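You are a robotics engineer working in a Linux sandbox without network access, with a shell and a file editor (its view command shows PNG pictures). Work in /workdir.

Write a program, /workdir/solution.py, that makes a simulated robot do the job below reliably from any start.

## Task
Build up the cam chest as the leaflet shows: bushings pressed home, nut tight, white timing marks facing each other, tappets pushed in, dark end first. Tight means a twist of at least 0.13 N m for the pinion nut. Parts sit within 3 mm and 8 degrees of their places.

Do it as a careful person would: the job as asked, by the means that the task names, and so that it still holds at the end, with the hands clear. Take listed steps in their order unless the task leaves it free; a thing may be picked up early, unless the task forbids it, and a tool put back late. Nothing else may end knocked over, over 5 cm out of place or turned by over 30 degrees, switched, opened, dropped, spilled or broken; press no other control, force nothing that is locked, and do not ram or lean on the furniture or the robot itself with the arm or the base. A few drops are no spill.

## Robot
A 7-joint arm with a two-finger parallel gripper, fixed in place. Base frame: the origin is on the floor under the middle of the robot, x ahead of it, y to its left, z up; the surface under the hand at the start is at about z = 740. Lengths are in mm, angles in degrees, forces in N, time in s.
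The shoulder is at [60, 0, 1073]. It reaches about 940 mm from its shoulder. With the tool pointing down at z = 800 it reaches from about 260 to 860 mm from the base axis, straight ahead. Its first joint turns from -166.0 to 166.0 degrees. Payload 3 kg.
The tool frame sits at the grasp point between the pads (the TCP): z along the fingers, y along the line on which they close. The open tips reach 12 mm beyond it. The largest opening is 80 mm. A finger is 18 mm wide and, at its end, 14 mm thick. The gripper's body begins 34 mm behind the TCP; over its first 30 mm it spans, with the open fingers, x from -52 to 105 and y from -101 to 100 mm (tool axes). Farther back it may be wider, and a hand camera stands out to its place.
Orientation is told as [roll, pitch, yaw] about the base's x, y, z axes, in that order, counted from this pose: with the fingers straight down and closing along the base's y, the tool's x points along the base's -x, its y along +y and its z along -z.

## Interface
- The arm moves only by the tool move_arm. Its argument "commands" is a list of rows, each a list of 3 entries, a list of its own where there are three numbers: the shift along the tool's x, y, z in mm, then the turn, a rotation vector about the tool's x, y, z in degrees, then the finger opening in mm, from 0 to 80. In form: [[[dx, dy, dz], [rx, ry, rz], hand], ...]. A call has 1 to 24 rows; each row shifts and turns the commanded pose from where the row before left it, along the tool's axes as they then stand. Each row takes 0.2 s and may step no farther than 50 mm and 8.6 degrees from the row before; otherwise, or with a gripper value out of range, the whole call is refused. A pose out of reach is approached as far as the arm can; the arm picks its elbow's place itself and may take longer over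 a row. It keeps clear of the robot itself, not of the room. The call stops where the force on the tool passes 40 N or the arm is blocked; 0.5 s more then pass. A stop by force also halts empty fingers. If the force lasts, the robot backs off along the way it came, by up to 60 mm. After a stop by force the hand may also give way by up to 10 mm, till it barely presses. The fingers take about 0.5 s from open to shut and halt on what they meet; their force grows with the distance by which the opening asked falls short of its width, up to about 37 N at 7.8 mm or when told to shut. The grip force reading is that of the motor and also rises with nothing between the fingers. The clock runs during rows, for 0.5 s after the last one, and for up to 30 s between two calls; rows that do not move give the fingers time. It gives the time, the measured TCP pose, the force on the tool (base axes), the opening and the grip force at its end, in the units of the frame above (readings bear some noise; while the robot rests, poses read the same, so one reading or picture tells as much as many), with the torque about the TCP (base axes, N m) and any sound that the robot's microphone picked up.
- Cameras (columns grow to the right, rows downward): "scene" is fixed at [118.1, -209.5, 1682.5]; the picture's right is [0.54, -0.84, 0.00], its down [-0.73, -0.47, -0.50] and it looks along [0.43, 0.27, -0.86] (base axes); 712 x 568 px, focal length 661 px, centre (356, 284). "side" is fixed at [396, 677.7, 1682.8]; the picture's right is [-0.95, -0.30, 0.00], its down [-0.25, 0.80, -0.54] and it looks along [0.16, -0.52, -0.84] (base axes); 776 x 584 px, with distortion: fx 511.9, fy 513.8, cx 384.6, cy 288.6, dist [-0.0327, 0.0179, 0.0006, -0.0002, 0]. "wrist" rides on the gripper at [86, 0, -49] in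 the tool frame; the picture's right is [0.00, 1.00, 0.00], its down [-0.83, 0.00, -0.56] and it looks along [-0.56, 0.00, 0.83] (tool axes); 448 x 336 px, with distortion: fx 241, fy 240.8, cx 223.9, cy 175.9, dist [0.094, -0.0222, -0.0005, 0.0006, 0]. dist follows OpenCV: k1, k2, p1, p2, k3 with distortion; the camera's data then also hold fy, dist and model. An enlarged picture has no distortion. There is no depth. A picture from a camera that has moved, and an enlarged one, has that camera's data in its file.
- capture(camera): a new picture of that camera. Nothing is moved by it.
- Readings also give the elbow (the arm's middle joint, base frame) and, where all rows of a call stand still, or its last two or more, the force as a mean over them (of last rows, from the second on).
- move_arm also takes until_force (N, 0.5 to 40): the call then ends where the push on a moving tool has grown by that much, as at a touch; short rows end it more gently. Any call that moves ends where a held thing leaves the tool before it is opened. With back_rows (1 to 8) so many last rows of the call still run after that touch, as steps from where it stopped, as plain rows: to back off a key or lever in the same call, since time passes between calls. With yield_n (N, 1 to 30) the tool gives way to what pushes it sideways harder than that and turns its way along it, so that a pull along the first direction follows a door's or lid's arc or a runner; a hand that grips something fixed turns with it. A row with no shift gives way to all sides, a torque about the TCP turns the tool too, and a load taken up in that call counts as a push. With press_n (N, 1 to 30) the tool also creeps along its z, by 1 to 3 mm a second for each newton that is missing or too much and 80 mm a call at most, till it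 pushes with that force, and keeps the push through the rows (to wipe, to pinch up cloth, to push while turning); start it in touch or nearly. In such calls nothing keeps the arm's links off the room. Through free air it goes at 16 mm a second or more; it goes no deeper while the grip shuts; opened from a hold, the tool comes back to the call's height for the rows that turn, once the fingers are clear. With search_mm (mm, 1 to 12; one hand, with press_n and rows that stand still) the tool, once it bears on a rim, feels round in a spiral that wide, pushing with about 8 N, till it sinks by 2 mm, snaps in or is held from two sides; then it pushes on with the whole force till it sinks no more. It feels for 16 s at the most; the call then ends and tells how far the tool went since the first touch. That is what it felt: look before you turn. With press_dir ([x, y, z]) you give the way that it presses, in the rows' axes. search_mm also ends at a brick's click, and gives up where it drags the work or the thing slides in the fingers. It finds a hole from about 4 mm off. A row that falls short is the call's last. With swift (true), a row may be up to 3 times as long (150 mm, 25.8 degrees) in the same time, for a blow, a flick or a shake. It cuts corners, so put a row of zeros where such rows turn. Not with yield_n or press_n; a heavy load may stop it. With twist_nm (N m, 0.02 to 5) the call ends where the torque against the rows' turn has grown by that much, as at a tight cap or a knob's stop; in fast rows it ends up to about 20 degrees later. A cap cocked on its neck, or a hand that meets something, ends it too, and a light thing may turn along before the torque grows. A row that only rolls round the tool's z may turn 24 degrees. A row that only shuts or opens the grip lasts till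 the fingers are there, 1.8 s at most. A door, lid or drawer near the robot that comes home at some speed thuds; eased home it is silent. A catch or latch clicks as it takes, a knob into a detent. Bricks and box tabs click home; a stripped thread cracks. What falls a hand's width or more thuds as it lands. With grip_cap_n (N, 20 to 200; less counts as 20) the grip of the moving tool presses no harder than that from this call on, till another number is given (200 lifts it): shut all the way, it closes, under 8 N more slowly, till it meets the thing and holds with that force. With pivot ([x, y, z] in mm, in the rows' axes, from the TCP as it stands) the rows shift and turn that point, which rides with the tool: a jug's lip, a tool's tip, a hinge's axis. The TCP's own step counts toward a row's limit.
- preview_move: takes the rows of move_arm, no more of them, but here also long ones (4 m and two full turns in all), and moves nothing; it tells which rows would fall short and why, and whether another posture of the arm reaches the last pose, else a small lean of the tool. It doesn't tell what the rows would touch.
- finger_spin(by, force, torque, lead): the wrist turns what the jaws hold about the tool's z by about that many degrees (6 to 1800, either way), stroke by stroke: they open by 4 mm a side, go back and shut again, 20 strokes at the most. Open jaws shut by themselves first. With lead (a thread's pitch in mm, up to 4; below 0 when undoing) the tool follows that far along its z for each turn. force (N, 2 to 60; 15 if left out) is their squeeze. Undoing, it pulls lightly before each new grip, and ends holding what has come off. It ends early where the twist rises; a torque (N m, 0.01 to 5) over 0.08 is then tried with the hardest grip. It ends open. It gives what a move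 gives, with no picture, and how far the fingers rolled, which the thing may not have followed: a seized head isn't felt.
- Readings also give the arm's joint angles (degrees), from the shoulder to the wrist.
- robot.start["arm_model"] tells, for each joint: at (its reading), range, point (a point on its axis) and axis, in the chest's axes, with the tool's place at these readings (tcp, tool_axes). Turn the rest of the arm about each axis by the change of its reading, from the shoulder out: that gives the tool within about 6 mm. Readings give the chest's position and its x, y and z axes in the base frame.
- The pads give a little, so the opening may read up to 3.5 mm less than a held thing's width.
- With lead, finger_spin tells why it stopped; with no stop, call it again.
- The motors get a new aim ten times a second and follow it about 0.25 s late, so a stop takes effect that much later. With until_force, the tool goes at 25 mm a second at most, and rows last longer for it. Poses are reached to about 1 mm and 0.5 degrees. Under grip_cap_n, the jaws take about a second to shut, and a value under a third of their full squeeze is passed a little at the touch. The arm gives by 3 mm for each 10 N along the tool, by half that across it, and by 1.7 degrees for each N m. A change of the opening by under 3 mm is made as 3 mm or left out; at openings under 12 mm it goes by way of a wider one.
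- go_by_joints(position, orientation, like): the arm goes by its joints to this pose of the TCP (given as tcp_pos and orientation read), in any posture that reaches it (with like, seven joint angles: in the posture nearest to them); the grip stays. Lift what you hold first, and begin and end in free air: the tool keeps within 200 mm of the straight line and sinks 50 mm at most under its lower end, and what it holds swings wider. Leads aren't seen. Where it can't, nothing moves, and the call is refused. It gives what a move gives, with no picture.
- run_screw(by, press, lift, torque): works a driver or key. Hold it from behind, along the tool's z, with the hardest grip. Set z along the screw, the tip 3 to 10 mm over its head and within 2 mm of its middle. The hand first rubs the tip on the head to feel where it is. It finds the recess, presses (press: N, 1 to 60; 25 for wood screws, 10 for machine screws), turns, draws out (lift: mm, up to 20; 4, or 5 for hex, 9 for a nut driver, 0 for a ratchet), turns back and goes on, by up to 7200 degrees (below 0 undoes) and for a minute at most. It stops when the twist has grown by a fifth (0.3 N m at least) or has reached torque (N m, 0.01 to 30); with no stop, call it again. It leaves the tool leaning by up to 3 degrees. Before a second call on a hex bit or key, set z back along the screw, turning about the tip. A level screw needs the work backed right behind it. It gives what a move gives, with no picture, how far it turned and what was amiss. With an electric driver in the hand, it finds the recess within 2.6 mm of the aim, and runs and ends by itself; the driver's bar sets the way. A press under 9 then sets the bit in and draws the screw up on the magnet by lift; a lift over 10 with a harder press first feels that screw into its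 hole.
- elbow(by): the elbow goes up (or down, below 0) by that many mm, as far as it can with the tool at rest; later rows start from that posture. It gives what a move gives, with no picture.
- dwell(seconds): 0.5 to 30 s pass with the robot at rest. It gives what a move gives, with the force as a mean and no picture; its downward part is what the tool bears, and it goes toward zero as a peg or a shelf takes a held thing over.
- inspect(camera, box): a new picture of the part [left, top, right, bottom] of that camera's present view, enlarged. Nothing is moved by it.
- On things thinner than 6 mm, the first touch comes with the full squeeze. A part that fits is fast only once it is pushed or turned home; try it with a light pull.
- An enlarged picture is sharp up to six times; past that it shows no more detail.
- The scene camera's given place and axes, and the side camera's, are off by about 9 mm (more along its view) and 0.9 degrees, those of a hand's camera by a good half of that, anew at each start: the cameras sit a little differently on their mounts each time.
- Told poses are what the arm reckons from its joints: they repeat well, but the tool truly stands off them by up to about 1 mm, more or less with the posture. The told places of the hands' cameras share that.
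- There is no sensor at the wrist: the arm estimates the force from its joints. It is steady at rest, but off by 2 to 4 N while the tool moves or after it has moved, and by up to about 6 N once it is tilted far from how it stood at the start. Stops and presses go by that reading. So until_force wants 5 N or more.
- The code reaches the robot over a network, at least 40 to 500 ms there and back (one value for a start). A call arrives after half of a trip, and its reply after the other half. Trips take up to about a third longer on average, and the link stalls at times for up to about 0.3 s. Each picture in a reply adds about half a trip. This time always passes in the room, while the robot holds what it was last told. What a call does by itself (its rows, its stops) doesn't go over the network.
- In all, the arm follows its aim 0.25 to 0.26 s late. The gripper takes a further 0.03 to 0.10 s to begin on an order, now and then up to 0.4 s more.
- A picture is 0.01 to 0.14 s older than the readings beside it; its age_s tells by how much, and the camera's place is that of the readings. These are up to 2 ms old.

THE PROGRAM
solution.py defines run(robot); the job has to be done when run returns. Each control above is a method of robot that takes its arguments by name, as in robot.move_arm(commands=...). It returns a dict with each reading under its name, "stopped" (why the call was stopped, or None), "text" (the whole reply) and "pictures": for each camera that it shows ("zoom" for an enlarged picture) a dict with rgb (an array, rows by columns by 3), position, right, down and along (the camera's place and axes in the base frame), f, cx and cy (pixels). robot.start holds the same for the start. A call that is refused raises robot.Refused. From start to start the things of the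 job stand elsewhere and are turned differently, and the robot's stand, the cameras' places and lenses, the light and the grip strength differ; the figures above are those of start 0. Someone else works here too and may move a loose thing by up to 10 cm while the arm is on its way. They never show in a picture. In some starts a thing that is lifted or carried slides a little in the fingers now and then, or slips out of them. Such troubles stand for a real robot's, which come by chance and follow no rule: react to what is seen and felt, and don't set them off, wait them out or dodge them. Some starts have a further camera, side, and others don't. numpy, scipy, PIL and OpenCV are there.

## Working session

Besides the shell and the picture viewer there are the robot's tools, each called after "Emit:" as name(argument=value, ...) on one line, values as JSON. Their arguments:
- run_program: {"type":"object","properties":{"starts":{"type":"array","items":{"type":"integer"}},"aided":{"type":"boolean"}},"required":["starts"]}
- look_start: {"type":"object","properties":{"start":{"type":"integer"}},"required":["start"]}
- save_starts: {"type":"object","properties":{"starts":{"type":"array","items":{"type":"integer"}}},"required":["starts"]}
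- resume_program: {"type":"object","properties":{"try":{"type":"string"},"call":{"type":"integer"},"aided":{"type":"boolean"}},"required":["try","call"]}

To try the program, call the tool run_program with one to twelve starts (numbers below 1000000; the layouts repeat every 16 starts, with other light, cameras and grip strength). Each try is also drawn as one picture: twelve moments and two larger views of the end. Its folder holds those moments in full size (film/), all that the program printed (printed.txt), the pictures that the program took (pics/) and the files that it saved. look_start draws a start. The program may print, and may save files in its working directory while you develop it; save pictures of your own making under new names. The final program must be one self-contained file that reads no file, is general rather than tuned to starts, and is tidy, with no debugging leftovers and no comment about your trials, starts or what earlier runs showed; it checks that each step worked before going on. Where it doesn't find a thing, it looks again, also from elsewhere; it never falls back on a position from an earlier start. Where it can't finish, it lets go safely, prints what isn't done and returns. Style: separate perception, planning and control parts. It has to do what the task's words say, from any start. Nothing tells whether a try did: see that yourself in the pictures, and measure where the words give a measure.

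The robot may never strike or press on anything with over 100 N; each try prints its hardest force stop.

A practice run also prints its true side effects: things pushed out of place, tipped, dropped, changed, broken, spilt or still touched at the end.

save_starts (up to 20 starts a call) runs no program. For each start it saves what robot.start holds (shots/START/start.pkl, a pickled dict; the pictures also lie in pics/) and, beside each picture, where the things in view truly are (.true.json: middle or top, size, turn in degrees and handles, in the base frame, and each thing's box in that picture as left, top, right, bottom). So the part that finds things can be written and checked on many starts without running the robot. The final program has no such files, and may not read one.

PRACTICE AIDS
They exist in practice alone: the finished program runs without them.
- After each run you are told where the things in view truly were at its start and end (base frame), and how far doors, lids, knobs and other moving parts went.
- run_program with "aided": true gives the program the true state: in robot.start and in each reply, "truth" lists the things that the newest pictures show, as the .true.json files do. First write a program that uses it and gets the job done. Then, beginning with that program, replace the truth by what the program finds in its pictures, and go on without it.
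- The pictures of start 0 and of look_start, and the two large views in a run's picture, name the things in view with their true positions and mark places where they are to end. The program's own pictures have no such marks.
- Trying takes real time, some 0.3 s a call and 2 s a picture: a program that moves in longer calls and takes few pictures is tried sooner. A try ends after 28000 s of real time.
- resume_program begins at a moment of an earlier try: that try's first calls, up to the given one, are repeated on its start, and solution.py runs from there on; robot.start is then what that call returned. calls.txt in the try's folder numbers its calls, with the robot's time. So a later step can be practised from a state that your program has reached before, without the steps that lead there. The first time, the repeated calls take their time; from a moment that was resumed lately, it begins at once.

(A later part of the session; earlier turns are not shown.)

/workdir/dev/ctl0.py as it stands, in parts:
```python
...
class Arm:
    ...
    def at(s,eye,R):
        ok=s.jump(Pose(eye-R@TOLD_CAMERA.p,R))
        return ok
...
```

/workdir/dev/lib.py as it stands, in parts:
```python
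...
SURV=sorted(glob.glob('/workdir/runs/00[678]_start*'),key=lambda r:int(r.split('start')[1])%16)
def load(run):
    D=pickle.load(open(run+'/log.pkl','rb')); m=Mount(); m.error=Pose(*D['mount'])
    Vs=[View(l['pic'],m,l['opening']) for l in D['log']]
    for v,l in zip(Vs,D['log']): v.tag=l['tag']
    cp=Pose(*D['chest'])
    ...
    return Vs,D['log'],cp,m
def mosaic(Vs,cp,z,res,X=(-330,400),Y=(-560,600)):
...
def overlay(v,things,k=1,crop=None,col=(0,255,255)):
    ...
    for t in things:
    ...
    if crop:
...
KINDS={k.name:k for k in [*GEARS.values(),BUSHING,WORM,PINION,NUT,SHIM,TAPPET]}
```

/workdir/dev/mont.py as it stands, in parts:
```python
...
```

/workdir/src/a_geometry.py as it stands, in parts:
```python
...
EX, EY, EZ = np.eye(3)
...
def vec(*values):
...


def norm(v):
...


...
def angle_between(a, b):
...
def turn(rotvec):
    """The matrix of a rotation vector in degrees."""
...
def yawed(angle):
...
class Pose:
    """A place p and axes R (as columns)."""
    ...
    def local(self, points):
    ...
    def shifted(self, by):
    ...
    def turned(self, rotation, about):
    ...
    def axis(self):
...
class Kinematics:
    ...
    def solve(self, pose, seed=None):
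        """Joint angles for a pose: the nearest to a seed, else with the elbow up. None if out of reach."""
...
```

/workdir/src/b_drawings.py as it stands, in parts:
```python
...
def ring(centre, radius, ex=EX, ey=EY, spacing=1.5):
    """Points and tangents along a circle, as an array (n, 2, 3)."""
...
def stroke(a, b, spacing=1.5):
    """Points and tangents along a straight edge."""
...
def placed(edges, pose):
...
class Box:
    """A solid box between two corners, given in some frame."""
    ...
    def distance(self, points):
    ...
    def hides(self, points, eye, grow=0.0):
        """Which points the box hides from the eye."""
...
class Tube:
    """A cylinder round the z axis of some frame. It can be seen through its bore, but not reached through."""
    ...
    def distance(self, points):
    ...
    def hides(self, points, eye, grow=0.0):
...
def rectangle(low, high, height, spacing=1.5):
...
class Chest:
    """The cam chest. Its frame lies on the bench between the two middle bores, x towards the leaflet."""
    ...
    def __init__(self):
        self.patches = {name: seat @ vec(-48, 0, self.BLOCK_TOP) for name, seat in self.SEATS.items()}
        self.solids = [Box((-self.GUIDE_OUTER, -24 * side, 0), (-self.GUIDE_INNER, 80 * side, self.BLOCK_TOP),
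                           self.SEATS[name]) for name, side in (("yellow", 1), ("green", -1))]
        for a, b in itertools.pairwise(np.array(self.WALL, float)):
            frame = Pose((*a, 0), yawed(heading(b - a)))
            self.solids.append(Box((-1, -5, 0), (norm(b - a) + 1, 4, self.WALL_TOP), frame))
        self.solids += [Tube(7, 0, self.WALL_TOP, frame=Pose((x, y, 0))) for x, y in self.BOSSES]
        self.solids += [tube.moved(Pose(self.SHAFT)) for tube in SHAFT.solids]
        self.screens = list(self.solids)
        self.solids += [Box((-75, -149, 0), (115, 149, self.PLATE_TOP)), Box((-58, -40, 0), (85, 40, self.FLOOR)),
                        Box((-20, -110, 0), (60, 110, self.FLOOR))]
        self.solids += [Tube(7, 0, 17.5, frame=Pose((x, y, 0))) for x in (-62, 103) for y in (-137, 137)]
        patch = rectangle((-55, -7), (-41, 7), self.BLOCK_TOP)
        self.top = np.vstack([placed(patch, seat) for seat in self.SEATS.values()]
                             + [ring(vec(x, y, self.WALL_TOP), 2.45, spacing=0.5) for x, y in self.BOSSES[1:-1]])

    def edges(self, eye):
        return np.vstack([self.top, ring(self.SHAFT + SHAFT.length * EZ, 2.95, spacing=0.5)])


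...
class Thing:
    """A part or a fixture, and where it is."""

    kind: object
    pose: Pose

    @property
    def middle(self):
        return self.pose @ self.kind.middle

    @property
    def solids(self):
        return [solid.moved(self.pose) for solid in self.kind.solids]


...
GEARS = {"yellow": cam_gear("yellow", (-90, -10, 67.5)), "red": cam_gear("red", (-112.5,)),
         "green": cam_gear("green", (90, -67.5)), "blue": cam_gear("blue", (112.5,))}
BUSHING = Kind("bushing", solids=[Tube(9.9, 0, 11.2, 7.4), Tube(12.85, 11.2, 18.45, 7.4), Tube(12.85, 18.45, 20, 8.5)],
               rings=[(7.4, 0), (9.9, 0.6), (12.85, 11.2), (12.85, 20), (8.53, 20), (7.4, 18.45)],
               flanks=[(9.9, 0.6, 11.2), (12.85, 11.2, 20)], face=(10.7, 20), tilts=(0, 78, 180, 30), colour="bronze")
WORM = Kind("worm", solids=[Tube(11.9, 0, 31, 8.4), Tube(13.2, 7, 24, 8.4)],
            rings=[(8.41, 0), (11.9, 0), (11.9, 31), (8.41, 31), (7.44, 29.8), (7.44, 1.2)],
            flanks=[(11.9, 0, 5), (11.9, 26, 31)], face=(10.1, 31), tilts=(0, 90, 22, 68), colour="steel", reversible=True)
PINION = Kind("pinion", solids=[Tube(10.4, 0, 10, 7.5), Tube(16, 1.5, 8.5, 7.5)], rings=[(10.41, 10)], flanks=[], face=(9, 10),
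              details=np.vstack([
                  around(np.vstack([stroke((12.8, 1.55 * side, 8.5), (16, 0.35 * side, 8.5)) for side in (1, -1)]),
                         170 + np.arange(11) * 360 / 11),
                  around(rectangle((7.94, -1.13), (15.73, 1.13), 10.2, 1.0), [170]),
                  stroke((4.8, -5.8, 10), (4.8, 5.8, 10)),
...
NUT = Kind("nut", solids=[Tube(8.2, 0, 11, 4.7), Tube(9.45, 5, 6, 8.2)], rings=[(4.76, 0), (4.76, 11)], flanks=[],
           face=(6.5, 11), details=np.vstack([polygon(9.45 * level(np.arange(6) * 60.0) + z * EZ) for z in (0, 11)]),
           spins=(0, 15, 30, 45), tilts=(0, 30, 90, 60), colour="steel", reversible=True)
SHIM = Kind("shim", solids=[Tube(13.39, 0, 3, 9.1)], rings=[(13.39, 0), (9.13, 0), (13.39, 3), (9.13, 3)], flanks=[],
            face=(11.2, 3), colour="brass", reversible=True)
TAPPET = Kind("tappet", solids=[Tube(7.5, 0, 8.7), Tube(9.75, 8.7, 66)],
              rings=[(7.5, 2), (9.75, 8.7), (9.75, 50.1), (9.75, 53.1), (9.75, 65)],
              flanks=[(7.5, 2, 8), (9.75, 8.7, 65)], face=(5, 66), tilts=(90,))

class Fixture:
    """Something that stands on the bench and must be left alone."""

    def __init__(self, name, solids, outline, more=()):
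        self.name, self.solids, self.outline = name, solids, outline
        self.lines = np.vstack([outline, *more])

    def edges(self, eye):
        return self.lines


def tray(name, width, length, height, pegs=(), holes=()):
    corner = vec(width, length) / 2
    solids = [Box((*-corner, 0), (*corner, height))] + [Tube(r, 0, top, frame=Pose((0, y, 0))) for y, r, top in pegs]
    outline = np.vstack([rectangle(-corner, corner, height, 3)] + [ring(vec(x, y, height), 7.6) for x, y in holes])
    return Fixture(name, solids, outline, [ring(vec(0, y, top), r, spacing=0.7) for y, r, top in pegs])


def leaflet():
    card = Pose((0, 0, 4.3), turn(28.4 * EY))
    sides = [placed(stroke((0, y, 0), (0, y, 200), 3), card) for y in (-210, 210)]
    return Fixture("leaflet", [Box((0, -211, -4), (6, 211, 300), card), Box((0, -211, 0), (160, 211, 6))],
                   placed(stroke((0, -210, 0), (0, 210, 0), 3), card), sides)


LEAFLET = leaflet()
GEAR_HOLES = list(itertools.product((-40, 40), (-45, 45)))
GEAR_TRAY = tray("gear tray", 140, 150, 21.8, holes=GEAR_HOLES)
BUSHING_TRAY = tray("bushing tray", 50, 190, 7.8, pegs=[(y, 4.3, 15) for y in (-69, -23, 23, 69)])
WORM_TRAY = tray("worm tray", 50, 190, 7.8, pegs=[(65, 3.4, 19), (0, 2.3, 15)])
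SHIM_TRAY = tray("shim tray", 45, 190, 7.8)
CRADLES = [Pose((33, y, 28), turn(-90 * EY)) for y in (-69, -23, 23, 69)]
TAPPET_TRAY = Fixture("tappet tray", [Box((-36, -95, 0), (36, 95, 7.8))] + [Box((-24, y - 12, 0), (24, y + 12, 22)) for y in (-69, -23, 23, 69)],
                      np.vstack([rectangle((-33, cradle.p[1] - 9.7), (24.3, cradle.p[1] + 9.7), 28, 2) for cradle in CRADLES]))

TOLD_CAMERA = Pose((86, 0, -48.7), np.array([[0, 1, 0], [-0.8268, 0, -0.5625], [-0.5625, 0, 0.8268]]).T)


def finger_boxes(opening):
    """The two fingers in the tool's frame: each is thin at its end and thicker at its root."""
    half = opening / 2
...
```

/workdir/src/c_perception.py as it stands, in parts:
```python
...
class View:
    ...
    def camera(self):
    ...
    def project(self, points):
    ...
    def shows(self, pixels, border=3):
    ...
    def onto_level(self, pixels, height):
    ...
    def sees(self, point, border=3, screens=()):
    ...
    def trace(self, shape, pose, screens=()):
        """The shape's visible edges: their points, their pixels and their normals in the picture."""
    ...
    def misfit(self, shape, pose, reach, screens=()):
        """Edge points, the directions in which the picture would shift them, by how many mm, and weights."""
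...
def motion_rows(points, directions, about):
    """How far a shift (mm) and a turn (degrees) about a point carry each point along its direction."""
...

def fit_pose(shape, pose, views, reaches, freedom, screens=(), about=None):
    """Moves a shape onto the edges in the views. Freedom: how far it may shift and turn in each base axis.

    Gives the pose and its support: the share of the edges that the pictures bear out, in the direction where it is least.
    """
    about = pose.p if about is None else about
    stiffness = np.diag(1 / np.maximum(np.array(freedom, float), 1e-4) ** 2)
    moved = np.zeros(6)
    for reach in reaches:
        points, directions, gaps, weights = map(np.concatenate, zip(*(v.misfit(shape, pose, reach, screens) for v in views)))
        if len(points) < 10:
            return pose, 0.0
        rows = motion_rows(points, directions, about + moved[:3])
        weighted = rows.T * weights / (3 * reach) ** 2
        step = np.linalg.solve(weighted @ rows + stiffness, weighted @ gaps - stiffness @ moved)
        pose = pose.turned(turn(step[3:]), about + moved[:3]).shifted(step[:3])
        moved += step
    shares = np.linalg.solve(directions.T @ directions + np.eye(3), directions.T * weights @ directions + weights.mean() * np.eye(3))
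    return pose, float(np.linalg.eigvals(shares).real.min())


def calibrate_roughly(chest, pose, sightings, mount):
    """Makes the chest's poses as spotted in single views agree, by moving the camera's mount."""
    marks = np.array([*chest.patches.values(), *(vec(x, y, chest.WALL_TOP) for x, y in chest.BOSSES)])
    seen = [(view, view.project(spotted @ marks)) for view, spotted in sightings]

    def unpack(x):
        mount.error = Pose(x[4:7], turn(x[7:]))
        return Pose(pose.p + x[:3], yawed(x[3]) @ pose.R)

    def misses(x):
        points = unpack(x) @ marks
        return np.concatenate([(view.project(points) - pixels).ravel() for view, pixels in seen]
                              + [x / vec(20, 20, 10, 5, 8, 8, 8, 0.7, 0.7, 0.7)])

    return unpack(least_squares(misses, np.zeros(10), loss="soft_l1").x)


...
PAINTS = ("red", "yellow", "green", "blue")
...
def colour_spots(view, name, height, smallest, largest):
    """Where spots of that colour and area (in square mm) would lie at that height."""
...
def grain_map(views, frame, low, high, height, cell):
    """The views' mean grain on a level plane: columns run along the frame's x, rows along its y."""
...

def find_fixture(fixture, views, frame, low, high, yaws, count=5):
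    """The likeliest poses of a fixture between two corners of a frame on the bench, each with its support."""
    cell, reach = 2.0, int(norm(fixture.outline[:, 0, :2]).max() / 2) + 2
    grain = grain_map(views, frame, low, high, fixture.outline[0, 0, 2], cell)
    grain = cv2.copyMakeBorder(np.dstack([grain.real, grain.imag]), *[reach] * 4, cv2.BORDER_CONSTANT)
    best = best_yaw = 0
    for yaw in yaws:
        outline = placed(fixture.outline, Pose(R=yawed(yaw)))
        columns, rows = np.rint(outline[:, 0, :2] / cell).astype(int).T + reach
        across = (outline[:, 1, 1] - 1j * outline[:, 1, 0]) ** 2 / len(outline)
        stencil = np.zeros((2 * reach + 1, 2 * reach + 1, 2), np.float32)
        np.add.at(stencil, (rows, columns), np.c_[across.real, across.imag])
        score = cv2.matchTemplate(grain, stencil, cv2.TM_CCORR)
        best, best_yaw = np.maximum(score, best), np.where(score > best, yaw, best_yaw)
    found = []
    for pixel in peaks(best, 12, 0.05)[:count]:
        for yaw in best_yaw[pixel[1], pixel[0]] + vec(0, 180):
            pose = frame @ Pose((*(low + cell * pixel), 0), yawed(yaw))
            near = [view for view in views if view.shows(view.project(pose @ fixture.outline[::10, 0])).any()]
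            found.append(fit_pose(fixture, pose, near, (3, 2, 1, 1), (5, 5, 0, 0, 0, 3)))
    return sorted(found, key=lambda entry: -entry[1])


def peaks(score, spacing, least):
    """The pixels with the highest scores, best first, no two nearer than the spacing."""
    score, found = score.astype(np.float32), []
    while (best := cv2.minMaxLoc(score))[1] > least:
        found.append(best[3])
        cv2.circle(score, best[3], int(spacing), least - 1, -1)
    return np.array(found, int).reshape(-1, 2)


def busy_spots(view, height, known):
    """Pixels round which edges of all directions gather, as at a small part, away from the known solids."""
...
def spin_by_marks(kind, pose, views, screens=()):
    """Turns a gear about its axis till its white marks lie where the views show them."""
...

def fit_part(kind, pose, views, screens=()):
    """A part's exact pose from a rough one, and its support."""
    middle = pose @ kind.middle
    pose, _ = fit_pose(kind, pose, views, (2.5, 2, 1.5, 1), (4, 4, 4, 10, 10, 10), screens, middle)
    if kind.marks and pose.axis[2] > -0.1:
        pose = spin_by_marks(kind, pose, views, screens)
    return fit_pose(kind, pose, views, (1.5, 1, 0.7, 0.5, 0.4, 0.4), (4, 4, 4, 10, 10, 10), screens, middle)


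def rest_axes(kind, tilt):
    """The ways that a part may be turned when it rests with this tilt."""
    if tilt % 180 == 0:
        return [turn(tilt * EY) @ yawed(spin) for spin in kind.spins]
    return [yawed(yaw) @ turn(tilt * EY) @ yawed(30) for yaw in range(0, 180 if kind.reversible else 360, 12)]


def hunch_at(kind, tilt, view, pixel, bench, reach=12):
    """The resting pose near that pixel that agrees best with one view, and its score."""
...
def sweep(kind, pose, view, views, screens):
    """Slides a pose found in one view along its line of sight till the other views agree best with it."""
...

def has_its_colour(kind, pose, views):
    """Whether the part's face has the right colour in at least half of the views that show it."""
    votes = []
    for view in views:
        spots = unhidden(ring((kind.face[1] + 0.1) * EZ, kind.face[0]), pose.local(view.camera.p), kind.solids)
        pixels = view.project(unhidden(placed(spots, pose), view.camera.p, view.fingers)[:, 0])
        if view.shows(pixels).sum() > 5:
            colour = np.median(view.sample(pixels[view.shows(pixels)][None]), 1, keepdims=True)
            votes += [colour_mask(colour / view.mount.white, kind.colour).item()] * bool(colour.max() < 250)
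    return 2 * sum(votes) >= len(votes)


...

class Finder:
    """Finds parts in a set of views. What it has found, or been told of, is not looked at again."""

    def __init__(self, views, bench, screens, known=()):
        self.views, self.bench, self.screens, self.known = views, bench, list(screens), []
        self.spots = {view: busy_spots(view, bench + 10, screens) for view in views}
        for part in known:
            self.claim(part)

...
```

```bash
cd /workdir; grep -h tappets /tmp/t4a.txt /tmp/t4b.txt | paste - - | head -16; grep -h total /tmp/t4a.txt | tr '\n' ' '; sed -n 1,12p runs/009_start12/calls.txt | cut -c1-200; ls runs/009_start12
```

```text
   tappets 0.31 [0.14, 0.13, 0.13, 0.14] -171	   tappets 0.31 [0.09, 0.09, 0.07, 0.09] 9
   tappets 0.35 [0.22, 0.22, 0.19, 0.18] 166	   tappets 0.35 [0.41, 0.44, 0.45, 0.45] -14
   tappets 0.4 [0.2, 0.2, 0.22, 0.19] 170	   tappets 0.4 [0.47, 0.4, 0.49, 0.48] -10
   tappets 0.27 [0.27, 0.27, 0.26, 0.27] 176	   tappets 0.27 [0.53, 0.53, 0.52, 0.51] -4
   tappets 0.29 [0.49, 0.5, 0.51, 0.52] 3	   tappets 0.29 [0.26, 0.26, 0.26, 0.25] -177
   tappets 0.22 [0.12, 0.1, 0.24, 0.23] -178	   tappets 0.22 [0.19, 0.19, 0.19, 0.08] 2
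   tappets 0.26 [0.16, 0.06, 0.27, 0.26] -178	   tappets 0.26 [0.24, 0.22, 0.21, 0.1] 2
   tappets 0.2 [0.1, 0.1, 0.1, 0.12] 147	   tappets 0.2 [0.16, 0.15, 0.15, 0.15] -33
   tappets 0.24 [0.23, 0.21, 0.22, 0.21] 179	   tappets 0.24 [0.46, 0.47, 0.46, 0.48] -1
   tappets 0.25 [0.31, 0.29, 0.3, 0.27] 178	   tappets 0.25 [0.57, 0.58, 0.58, 0.58] -2
   tappets 0.34 [0.48, 0.48, 0.47, 0.47] 12	   tappets 0.34 [0.21, 0.23, 0.21, 0.21] -168
   tappets 0.39 [0.5, 0.51, 0.52, 0.51] 13	   tappets 0.39 [0.22, 0.23, 0.22, 0.2] -167
   tappets 0.18 [0.07, 0.09, 0.07, 0.1] 0	   tappets 0.18 [0.09, 0.08, 0.1, 0.09] -180
   tappets 0.2 [0.1, 0.1, 0.12, 0.07] 180	   tappets 0.2 [0.09, 0.13, 0.08, 0.08] 0
   tappets 0.33 [0.14, 0.16, 0.15, 0.15] -163	   tappets 0.33 [0.1, 0.08, 0.09, 0.1] 17
   tappets 0.27 [0.26, 0.27, 0.26, 0.23] 169	   tappets 0.27 [0.48, 0.45, 0.47, 0.46] -11
   total 35.121946811676025    total 19.834815979003906    total 23.988636016845703    total 29.385672569274902    total 33.176409006118774    total 19.979674339294434    total 33.618338108062744    total 19.977406978607178 1 2.2 s go_by_joints
2 2.4 s inspect
3 4.5 s go_by_joints
4 4.7 s inspect
5 5.2 s inspect
6 5.5 s inspect
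7 8.5 s go_by_joints
8 8.7 s inspect
9 9.1 s inspect
10 9.4 s inspect
11 12.5 s go_by_joints
12 12.8 s inspect
calls.txt
film
film.png
log.pkl
out.txt
pics
printed.txt
solution.py
```

```bash
cd /workdir/dev; cat > v4.py <<'E'
from lib import *
ims=[]
for k in (0,5,7,12):
    Vs,L,cp,m=load(SURV[k]); S=[v for v in Vs if v.tag=='survey']
    ims.append(mosaic(S,cp,18,0.9,(-230,300),(-480,-120)))
cv2.imwrite('/tmp/v.png',np.hstack(ims)[...,::-1])
E
OMP_NUM_THREADS=1 timeout 200 python3 v4.py
```

```text
(no output)
```

View /tmp/v.png

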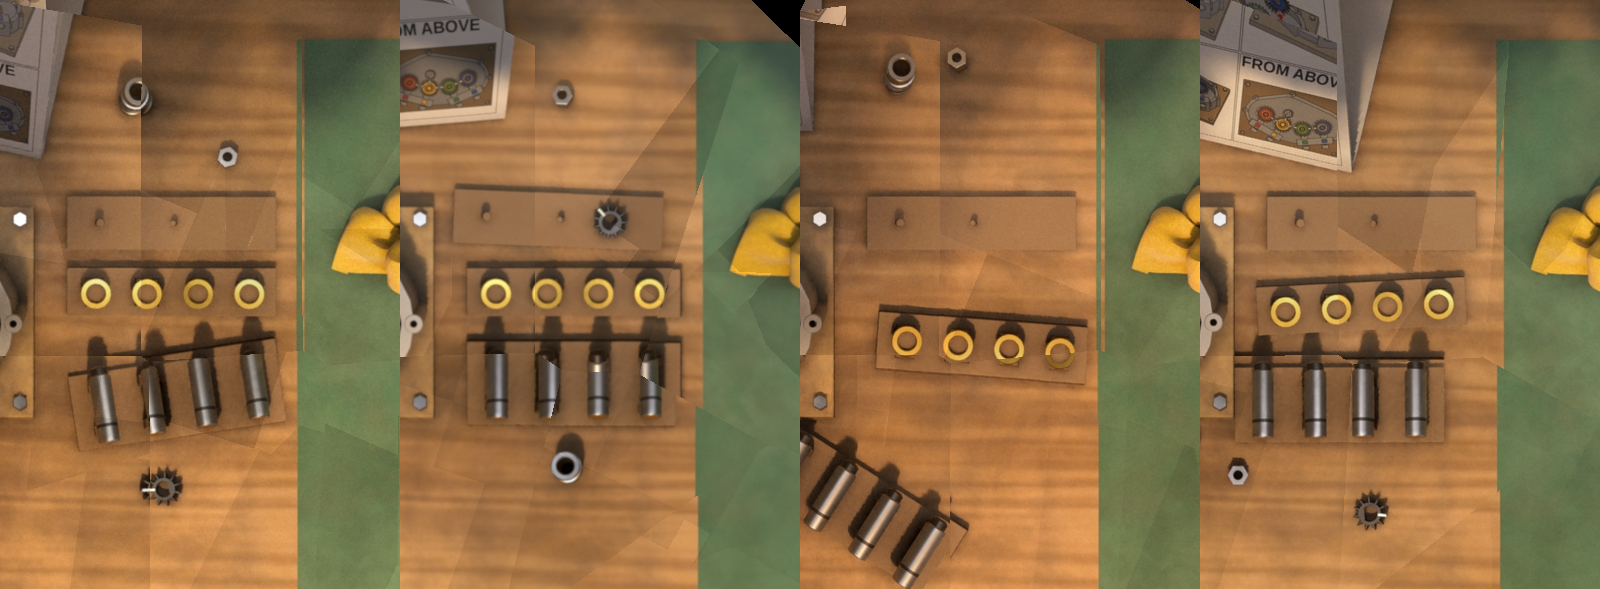

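```bash
cd /workdir; cp -r src /tmp/src_ctx2; python3 - <<'E'
s=open('src/b_drawings.py').read()
i=s.index('class Fixture:')
s=s[:i]+'''class Fixture:
    """Something that stands on the bench and must be left alone. Its outlines are level; its slots hold parts of one kind."""

    def __init__(self, name, solids, outlines, more=(), load=None, slots=()):
        self.name, self.solids, self.outlines, self.load, self.slots = name, solids, outlines, load, slots
        self.lines, self.middle = np.vstack([*outlines, *more]), vec(0, 0, 0)

    def edges(self, eye):
        return np.vstack([self.lines, *(placed(self.load.edges(slot.local(eye)), slot) for slot in self.slots)])


def tray(name, size, pegs=(), holes=(), rests=(), outlines=(), **load):
    corner, height = vec(*size[:2]) / 2, size[2]
    solids = [Box((*-corner, 0), (*corner, height)), *rests] + [Tube(r, 0, top, frame=Pose((0, y, 0))) for y, r, top in pegs]
    plate = np.vstack([rectangle(-corner, corner, height, 3)] + [ring(vec(x, y, height), 7.6) for x, y in holes])
    return Fixture(name, solids, [plate, *outlines], [ring(vec(0, y, top), r, spacing=0.7) for y, r, top in pegs], **load)


def leaflet():
    card = Pose((0, 0, 4.3), turn(28.4 * EY))
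    sides = [placed(stroke((0, y, 0), (0, y, 200), 3), card) for y in (-210, 210)]
    return Fixture("leaflet", [Box((0, -211, -4), (6, 211, 300), card), Box((0, -211, 0), (160, 211, 6))],
                   [placed(stroke((0, -210, 0), (0, 210, 0), 3), card)], sides)


ROW = (-69, -23, 23, 69)
LEAFLET = leaflet()
TRAYS = [
    tray("tappet tray", (70, 190, 7.8), rests=[Box((-24, y - 12, 0), (24, y + 12, 22)) for y in ROW],
         outlines=[np.vstack([rectangle((-33, y - 9.7), (24.3, y + 9.7), 28, 3) for y in ROW])],
         load=TAPPET, slots=[Pose((33, y, 28), turn(-90 * EY)) for y in ROW]),
    tray("shim tray", (45, 190, 7.8), rests=[Box((-10, y - 10, 0), (10, y + 10, 16)) for y in ROW],
         outlines=[np.vstack([ring(vec(0, y, 19), 13.4, spacing=2) for y in ROW])],
         load=SHIM, slots=[Pose((0, y, 16)) for y in ROW]),
    tray("gear tray", (140, 150, 21.8), holes=itertools.product((-40, 40), (-45, 45))),
    tray("bushing tray", (50, 190, 7.8), pegs=[(y, 4.3, 15) for y in ROW]),
    tray("worm tray", (50, 190, 7.8), pegs=[(65, 3.4, 19), (0, 2.3, 15)]),
]
NEEDED = {**dict.fromkeys(GEARS.values(), 1), BUSHING: 4, WORM: 1, NUT: 1, PINION: 1, SHIM: 4, TAPPET: 4}

TOLD_CAMERA = Pose((86, 0, -48.7), np.array([[0, 1, 0], [-0.8268, 0, -0.5625], [-0.5625, 0, 0.8268]]).T)
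FINGER_TIP = 12.0
HAND_BODY = [Box((-18, -101, -64), (18, 101, -34)), Box((-32, -103, -104), (32, 103, -64)),
             Box((-52, -18, -86), (-28, 18, -46)), Box((32, -14, -104), (100, 14, -68)),
             Box((-16, -16, -34), (16, 16, 1), TOLD_CAMERA)]


def finger_boxes(opening):
    """The two fingers in the tool's frame: each is thin at its end and thicker at its root."""
    half = opening / 2
    return [box for side in (1, -1) for box in (
        Box((-9, side * half, -10), (9, side * (half + 14), FINGER_TIP)),
        Box((-10.5, side * (half + 1), -34), (10.5, side * (half + 26), -10)))]
'''
open('src/b_drawings.py','w').write(s)

s=open('src/c_perception.py').read()
i=s.index('def fit_pose('); j=s.index('def calibrate_roughly')
s=s[:i]+'''def fit_pose(shape, pose, views, reaches, freedom, screens=(), about=None):
    """Moves a shape onto the edges in the views. Freedom: how far it may shift and turn in each axis of the frame `about`.

    Gives the pose and its support: the share of the edges that the pictures bear out, in the direction where it is least.
    """
    middle, size = pose @ shape.middle, norm(shape.lines[:, 0] - shape.middle).max()
    about = about or Pose(middle)
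    before = [[solid for solid in screens if solid.hides(middle[None], view.camera.p, size)[0]] for view in views]
    stiffness = np.diag(1 / np.maximum(np.array(freedom, float), 1e-4) ** 2)
    moved = np.zeros(6)
    for reach in reaches:
        misfits = [view.misfit(shape, pose, reach, solids) for view, solids in zip(views, before)]
        if sum(len(misfit[0]) for misfit in misfits) < 10:
            return pose, 0.0
        points, directions, gaps, weights = map(np.concatenate, zip(*misfits))
        rows = motion_rows(about.local(points), directions @ about.R, moved[:3])
        weighted = rows.T * weights / (3 * reach) ** 2
        step = np.linalg.solve(weighted @ rows + stiffness, weighted @ gaps - stiffness @ moved)
        pose = pose.turned(turn(about.R @ step[3:]), about @ moved[:3]).shifted(about.R @ step[:3])
        moved += step
    shares = np.linalg.solve(directions.T @ directions + np.eye(3), directions.T * weights @ directions + weights.mean() * np.eye(3))
    return pose, float(np.linalg.eigvals(shares).real.min())


'''+s[j:]
i=s.index('def find_fixture('); j=s.index('def peaks(')
s=s[:i]+'''def find_fixture(fixture, views, frame, low, high, yaws, taken=()):
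    """A fixture's likeliest pose between two corners of a frame on the bench, away from those taken, and its support."""
    cell, reach = 2.0, int(norm(fixture.outlines[0][:, 0, :2]).max() / 2) + 2
    grains = [grain_map(views, frame, low, high, outline[0, 0, 2], cell) for outline in fixture.outlines]
    grain = cv2.copyMakeBorder(np.dstack(grains).view(np.float32), *[reach] * 4, cv2.BORDER_CONSTANT)
    best = best_yaw = 0
    for yaw in yaws:
        stencil = np.zeros((2 * reach + 1, 2 * reach + 1, len(grains)), np.complex64)
        for layer, outline in enumerate(fixture.outlines):
            points, tangents = placed(outline, Pose(R=yawed(yaw))).transpose(1, 2, 0)
            columns, rows = np.rint(points[:2] / cell).astype(int) + reach
            np.add.at(stencil, (rows, columns, layer), (tangents[1] - 1j * tangents[0]) ** 2 / len(outline))
        score = cv2.matchTemplate(grain, stencil.view(np.float32), cv2.TM_CCORR)
        best, best_yaw = np.maximum(score, best), np.where(score > best, yaw, best_yaw)
    poses = [frame @ Pose((*(low + cell * pixel), 0), yawed(best_yaw[pixel[1], pixel[0]] + flip))
             for pixel in peaks(best, 12, 0.05) for flip in (0, 180)]
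    found = [(frame, 0.0)]
    for pose in [pose for pose in poses if all(other.solids[0].distance(pose.p) > 15 for other in taken)][:10]:
        near = [view for view in views if view.shows(view.project(pose @ fixture.lines[::10, 0])).any()]
        found.append(fit_pose(fixture, pose, near, (3, 2, 1, 1), (5, 5, 0, 0, 0, 3)))
    return max(found, key=lambda entry: entry[1])


'''+s[j:]
i=s.index('def fit_part('); j=s.index('def rest_axes(')
s=s[:i]+'''def fit_part(kind, pose, views, screens=(), freedom=(4, 4, 4, 15, 15, 15), about=None):
    """A part at its exact pose, from a rough one."""
    pose, _ = fit_pose(kind, pose, views, (2.5, 2, 1.5, 1.5, 1, 1), freedom, screens, about)
    if kind.marks and pose.axis[2] > -0.1:
        pose = spin_by_marks(kind, pose, views, screens)
    return Thing(kind, *fit_pose(kind, pose, views, (1.5, 1, 0.7, 0.5, 0.4, 0.4), freedom, screens, about))


'''+s[j:]
i=s.index('def has_its_colour('); 
s=s.replace('''    """Whether the part's face has the right colour in at least half of the views that show it."""
    votes = []
''','''    """Whether the part's face has the right colour in half of the views. Tipped metal mirrors the bench and always passes."""
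    if kind.colour not in PAINTS and pose.axis[2] < 0.7:
        return True
    votes = []
''')
i=s.index('class Finder:')
s=s[:i]+'''class Scene:
    """What is known to be on the bench."""

    LOW, HIGH = (-280, -520), (330, 530)

    def __init__(self, chest):
        self.chest, self.bench = chest, chest.pose.p[2]
        self.fixtures, self.loose, self.fitted = [], [], []

    def missing(self, kind):
        return NEEDED[kind] - sum(part.kind is kind for part in self.loose + self.fitted)

    def parts_solids(self, but=None):
        return [solid for part in self.loose + self.fitted if part is not but for solid in part.solids]

    def solids(self, but=None):
        return [solid for thing in (self.chest, *self.fixtures) for solid in thing.solids] + self.parts_solids(but)

    def screens(self):
        """The large solids that may hide a part."""
        return ([solid.moved(self.chest.pose) for solid in self.chest.kind.screens]
                + [thing.solids[0] for thing in self.fixtures if thing.kind is LEAFLET])

    def find_fixtures(self, views):
        """Finds the leaflet and the trays, and the parts that lie in the trays' slots."""
        frame = self.chest.pose
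        self.fixtures = [Thing(LEAFLET, *find_fixture(LEAFLET, views, frame, (120, -350), (350, 350), np.arange(-30, 30, 0.7)))]
        for fixture in TRAYS:
            pose, support = find_fixture(fixture, views, frame, self.LOW, self.HIGH, range(0, 180, 3), self.fixtures)
            self.fixtures.append(Thing(fixture, pose, support))
            for slot in fixture.slots:
                near = [view for view in views if view.sees(pose @ slot.p)]
                part = fit_part(fixture.load, pose @ slot, near, freedom=(3, 3, 2, 3, 3, 3))
                self.loose += [part] * (part.support > Finder.SURE - 0.05)


class Finder:
    """Looks in a set of views for the parts that a scene is missing."""

    SURE, DOUBTFUL = 0.41, 0.2

    def __init__(self, scene, views):
        self.scene, self.views, self.screens = scene, views, scene.screens()
        self.spots = {view: busy_spots(view, scene.bench + 10, self.screens) for view in views}
        self.pass_over(scene.parts_solids())

    def pass_over(self, solids):
        """Drops the busy spots that these solids account for."""
        for (view, pixels), solid in itertools.product(self.spots.items(), solids):
            pixels = self.spots[view]
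            self.spots[view] = pixels[~solid.hides(view.onto_level(pixels, self.scene.bench), view.camera.p, 7)]

    def leads(self, kind, tilt):
        if kind.colour in PAINTS and tilt < 90:
            return [(view, view.project(spot)) for view in self.views
                    for spot in colour_spots(view, kind.colour, self.scene.bench + 45, 150, 1800) if view.sees(spot, 0, self.screens)]
        return [(view, pixel) for view, pixels in self.spots.items() for pixel in pixels]

    def candidates(self, kind, tilt):
        """Parts of that kind that seem to rest with about that tilt, best supported first."""
        hunches = [(*hunch_at(kind, tilt, view, pixel, self.scene.bench), view) for view, pixel in self.leads(kind, tilt)]
        swept = [(score, *sweep(kind, pose, view, self.views, self.screens))
                 for score, pose, view in sorted(hunches, key=lambda hunch: -hunch[0])[:60]]
        parts, screens = [], self.screens + self.scene.parts_solids()
        for _, _, pose in sorted(swept, key=lambda hunch: -hunch[0] - 1.5 * hunch[1]):
            middle = pose @ kind.middle
            earlier = [part.support for part in parts if norm(part.middle - middle) < 10]
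            if len(parts) < 12 and len(earlier) < 3 and max(earlier, default=0) < 0.48:
                near = [view for view in self.views if view.sees(middle, 5, self.screens)]
                parts.append(fit_part(kind, pose, near, screens))
                parts[-1].support *= 1 if has_its_colour(kind, parts[-1].pose, near) else 0.5
        return sorted(parts, key=lambda part: -part.support)

    def is_new(self, part):
        return all(solid.distance(part.middle) > 2 for solid in self.scene.parts_solids())

    def take_stock(self):
        """Adds the missing parts that the views show beyond doubt to the scene, and gives the doubtful ones."""
        doubtful = []
        for rank, kind in itertools.product(range(4), NEEDED):
            if rank < len(kind.tilts) and self.scene.missing(kind):
                for part in self.candidates(kind, kind.tilts[rank]):
                    if part.support > self.SURE and self.scene.missing(kind) and self.is_new(part):
                        self.scene.loose.append(part)
                        self.pass_over(part.solids)
                    elif part.support > self.DOUBTFUL:
                        doubtful.append(part)
        return sorted(filter(self.is_new, doubtful), key=lambda part: -part.support)
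'''
s=s.replace('''        for (view, pixels), solid in itertools.product(self.spots.items(), solids):
            pixels = self.spots[view]''','''        for view, solid in itertools.product(self.views, solids):
            pixels = self.spots[view]''')
open('src/c_perception.py','w').write(s)

s=open('src/b_drawings.py').read()
s=s.replace('''    kind: object
    pose: Pose

''','''    kind: object
    pose: Pose
    support: float = 1.0

''').replace('"""A part or a fixture, and where it is."""','"""A part or a fixture, where it is, and how well the pictures bear that out."""')
s=s.replace('''        self.top = np.vstack([placed(patch, seat) for seat in self.SEATS.values()]
                             + [''','''        self.middle = vec(0, 0, 0)
        self.lines = np.vstack([placed(patch, seat) for seat in self.SEATS.values()]
                               + [''').replace("np.vstack([self.top, ring","np.vstack([self.lines, ring")
open('src/b_drawings.py','w').write(s)
E
cat > dev/t16.py <<'E'
from lib import *
cv2.setNumThreads(1)
for k in map(int,sys.argv[1:]):
    Vs,L,cp,m=load(SURV[k]); S=[v for v in Vs if v.tag=='survey']; sc=Scene(Thing(Chest(),cp)); t0=time.time()
    sc.find_fixtures(S); t1=time.time(); n=len(sc.loose)
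    D=Finder(sc,S).take_stock()
    f=lambda p:'%s(%d,%d,%d t%d %.2f)'%(p.kind.name[:4],*cp.local(p.middle),angle_between(p.pose.axis,EZ),p.support)
    print(k,'t %d %d'%(t1-t0,time.time()-t1),'fix',[round(x.support,2) for x in sc.fixtures],'slots',n,'%.2f'%min(p.support for p in sc.loose[:n]),'missing',[kk.name for kk in NEEDED if sc.missing(kk)],*[f(p) for p in D if sc.missing(p.kind)][:4],'weakest',f(min(sc.loose[n:],key=lambda p:p.support)),flush=True)
    pickle.dump(dict(chest=(cp.p,cp.R),fix=[(x.kind.name,x.pose.p,x.pose.R) for x in sc.fixtures],loose=[(x.kind.name,x.pose.p,x.pose.R) for x in sc.loose],doubt=[(x.kind.name,x.pose.p,x.pose.R) for x in D if sc.missing(x.kind)]),open(f'scene{k}.pkl','wb'))
E
cd dev; export OMP_NUM_THREADS=1; (timeout 560 python3 t16.py 0 1 2 3 4 5 6 7 > /tmp/t4a.txt 2>&1 &) ; timeout 560 python3 t16.py 8 9 10 11 12 13 14 15 > /tmp/t4b.txt 2>&1; sleep 15; cat /tmp/t4a.txt /tmp/t4b.txt
```

```text
0 t 19 40 fix [0.68, 0.51, 0.69, 0.64, 0.61, 0.5] slots 8 0.47 missing [] weakest bush(140,42,11 t76 0.43)
1 t 18 21 fix [0.71, 0.5, 0.71, 0.69, 0.55, 0.5] slots 8 0.41 missing [] weakest pini(223,-299,4 t0 0.48)
2 t 17 21 fix [0.82, 0.54, 0.75, 0.76, 0.67, 0.56] slots 8 0.45 missing [] weakest nut(126,-379,8 t27 0.46)
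3 t 19 44 fix [0.78, 0.55, 0.74, 0.73, 0.6, 0.54] slots 8 0.50 missing ['nut'] nut(100,-381,9 t12 0.36) nut(100,-381,10 t11 0.34) nut(-61,-139,17 t16 0.31) nut(-61,-139,17 t15 0.30) weakest pini(165,-289,4 t0 0.50)
4 t 17 36 fix [0.75, 0.52, 0.69, 0.72, 0.54, 0.5] slots 8 0.49 missing [] weakest bush(-104,356,11 t76 0.45)
5 t 18 24 fix [0.74, 0.46, 0.63, 0.7, 0.46, 0.48] slots 8 0.42 missing [] weakest pini(100,-308,12 t4 0.45)
6 t 18 40 fix [0.8, 0.56, 0.73, 0.82, 0.57, 0.55] slots 8 0.50 missing [] weakest yell(-103,261,23 t59 0.56)
7 t 19 36 fix [0.81, 0.3, 0.71, 0.63, 0.57, 0.48] slots 4 0.60 missing ['tappet'] weakest bush(134,479,10 t0 0.48)
8 t 19 21 fix [0.71, 0.49, 0.65, 0.56, 0.49, 0.51] slots 8 0.46 missing [] weakest pini(148,-243,4 t2 0.45)
9 t 18 39 fix [0.7, 0.57, 0.76, 0.82, 0.59, 0.56] slots 8 0.56 missing [] weakest pini(118,-181,13 t1 0.54)
10 t 18 30 fix [0.45, 0.51, 0.71, 0.67, 0.54, 0.54] slots 8 0.46 missing [] weakest yell(113,169,22 t59 0.46)
11 t 18 36 fix [0.53, 0.56, 0.74, 0.7, 0.65, 0.55] slots 8 0.48 missing [] weakest worm(130,-151,12 t90 0.52)
12 t 19 23 fix [0.74, 0.52, 0.7, 0.74, 0.55, 0.53] slots 8 0.50 missing [] weakest pini(-162,-270,5 t2 0.55)
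13 t 18 22 fix [0.37, 0.46, 0.64, 0.64, 0.5, 0.49] slots 8 0.44 missing [] weakest blue(-100,-35,23 t59 0.48)
14 t 19 26 fix [0.68, 0.48, 0.67, 0.65, 0.62, 0.51] slots 8 0.42 missing [] weakest worm(144,44,14 t3 0.42)
15 t 19 53 fix [0.74, 0.51, 0.67, 0.7, 0.52, 0.5] slots 8 0.46 missing [] weakest worm(134,-407,12 t90 0.44)
```

```bash
cd /workdir/dev; cat >> lib.py <<'E'
FIX={f.name:f for f in [LEAFLET,*TRAYS]}
def load_scene(k):
    D=pickle.load(open(f'/workdir/dev/scene{k}.pkl','rb')); sc=Scene(Thing(Chest(),Pose(*D['chest'])))
    sc.fixtures=[Thing(FIX[n],Pose(p,R)) for n,p,R in D['fix']]; sc.loose=[Thing(KINDS[n],Pose(p,R)) for n,p,R in D['loose']]
    return sc
E
cat > v4.py <<'E'
from lib import *
ims=[]
for k,i in ((7,1),(10,0),(13,0)):
    Vs,L,cp,m=load(SURV[k]); S=[v for v in Vs if v.tag=='survey']; sc=load_scene(k); f=sc.fixtures[i]; print(cp.local(f.pose.p),f.pose.yaw)
    S.sort(key=lambda v:-len(v.trace(f.kind,f.pose)[0]))
    ims.append(np.hstack([overlay(v,[f]) for v in S[:4]]))
cv2.imwrite('/tmp/v.png',np.vstack(ims)[...,::-1])
E
OMP_NUM_THREADS=1 timeout 200 python3 v4.py; grep -h -A3 tappet ../shots/7/pics/*scene*.true.json | head -5; python3 -c "
import json,glob
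for f in glob.glob('/workdir/shots/7/**/*scene*.true.json',recursive=True):
    d=json.load(open(f)); print([x for x in (d if isinstance(d,list) else d['things']) if 'tappet' in str(x)])" | cut -c1-900
```

```text
[-150.68 -159.58    0.  ] -32.77840094715836
[207.71   9.46   0.  ] -4.247411213077545
[ 182.45 -100.14   -0.  ] 1.5656517095354838
{"time_s": 0.0, "things": [{"name": "red cam gear", "centre": [478.0, 112.0, 776.0], "size": [59.0, 59.0, 72.0], "yaw": -174.0, "tilt": 0, "foot_top_z": [740.0, 812.0], "box": [317, 273, 354, 311]}, {"name": "yellow cam gear", "centre": [349.0, 163.0, 776.0], "size": [59.0, 59.0, 72.0], "yaw": -79.0, "tilt": 0, "foot_top_z": [740.0, 812.0], "box": [234, 270, 271, 308]}, {"name": "green cam gear", "centre": [616.0, 241.0, 781.0], "size": [59.0, 59.0, 72.0], "yaw": -39.0, "tilt": 2, "foot_top_z": [743.0, 818.0], "box": [372, 214, 404, 235]}, {"name": "blue cam gear", "centre": [788.0, 432.0, 776.0], "size": [59.0, 59.0, 72.0], "yaw": -32.0, "tilt": 0, "foot_top_z": [740.0, 812.0], "box": [419, 155, 447, 188]}, {"name": "oil pump worm", "centre": [814.0, -140.0, 755.0], "size": [27.0, 26.0, 31.0], "yaw": 110.0, "tilt": 0, "foot_top_z": [740.0, 771.0], "box": [587, 345, 608, 371]}, {"name": "pinion gear", "centre": [721.0, -30.0, 745.0], "size": [32.0, 32.0, 10.0], "yaw": -173.0, "tilt": 0, "foot_top_z": [740.0, 750.0], "box": [496, 320, 517, 338]}, {"name": "tappet", "centre": [460.0, -41.0, 768.0], "size": [19.0, 19.0, 66.0], "yaw": -123.0, "tilt": 90, "foot_top_z": [758.0, 777.0], "box": [330, 351, 376, 371]}, {"name": "brass shim", "centre": [573.0, -146.0, 757.0], "size": [27.0, 26.0, 3.0], "yaw": -94.0, "tilt": 0, "foot_top_z": [756.0, 759.0], "box": [443, 392, 462, 408]}, {"name": "tappet", "centre": [435.0, -79.0, 768.0], "size":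 [19.0, 19.0, 66.0], "yaw": -123.0, "tilt": 90, "foot_top_z": [758.0, 777.0], "box": [321, 374, 368, 394]}, {"name": "brass shim", "centre": [569.0, -192.0, 757.0], "size": [27.0, 26.0, 3.0], "yaw": -94.0, "tilt": 0, "foot_top_z": [756.0, 759.0], "box": [454, 417, 474, 434]}, {"name": "tappet", "centre": [411.0, -118.0, 768.0], "size": [19.0, 19.0, 66.0], "yaw": -123.0, "tilt": 90, "foot_top_z": [758.0, 777.0], "box": [311, 398, 360, 419]}, {"name": "brass shim", "centre": [566.0, -238.0, 757.0], "size": [27.0, 26.0, 3.0], "yaw": -94.0, "tilt": 0, "foot_top_z": [756.0, 759.0], "box": [466, 444, 487, 462]}, {"name": "tappet", "centre": [386.0, -157.0, 768.0], "size": [19.0, 19.0, 66.0], "yaw": -123.0, "tilt": 90, "foot_top_z": [758.0, 777.0], "box": [300, 424, 351, 447]}, {"name": "brass shim", "centre": [562.0, -284.0, 757.0], "size": [27.0, 26.0, 3.0], "yaw": -94.0, "tilt": 0, "foot_top_z": [756.0, 759.0], "box": [479, 473, 502, 494]}, {"name": "bronze bushing", "centre": [453.0, 527.0, 750.0], "size": [26.0, 25.0, 20.0], "yaw": 85.0, "tilt": 0, "foot_top_z": [740.0, 760.0], "box": [265, 180, 278, 194]}, {"name": "bronze bushing", "centre": [531.0, 433.0, 758.0], "size": [26.0, 25.0, 20.0], "yaw": -159.0, "tilt": 0, "foot_top_z": [748.0, 768.0], "box": [311, 192, 324, 206]}]}
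[{'name': 'tappet', 'centre': [460.0, -41.0, 768.0], 'size': [19.0, 19.0, 66.0], 'yaw': -123.0, 'tilt': 90, 'foot_top_z': [758.0, 777.0], 'box': [330, 351, 376, 371]}, {'name': 'tappet', 'centre': [435.0, -79.0, 768.0], 'size': [19.0, 19.0, 66.0], 'yaw': -123.0, 'tilt': 90, 'foot_top_z': [758.0, 777.0], 'box': [321, 374, 368, 394]}, {'name': 'tappet', 'centre': [411.0, -118.0, 768.0], 'size': [19.0, 19.0, 66.0], 'yaw': -123.0, 'tilt': 90, 'foot_top_z': [758.0, 777.0], 'box': [311, 398, 360, 419]}, {'name': 'tappet', 'centre': [386.0, -157.0, 768.0], 'size': [19.0, 19.0, 66.0], 'yaw': -123.0, 'tilt': 90, 'foot_top_z': [758.0, 777.0], 'box': [300, 424, 351, 447]}]
```

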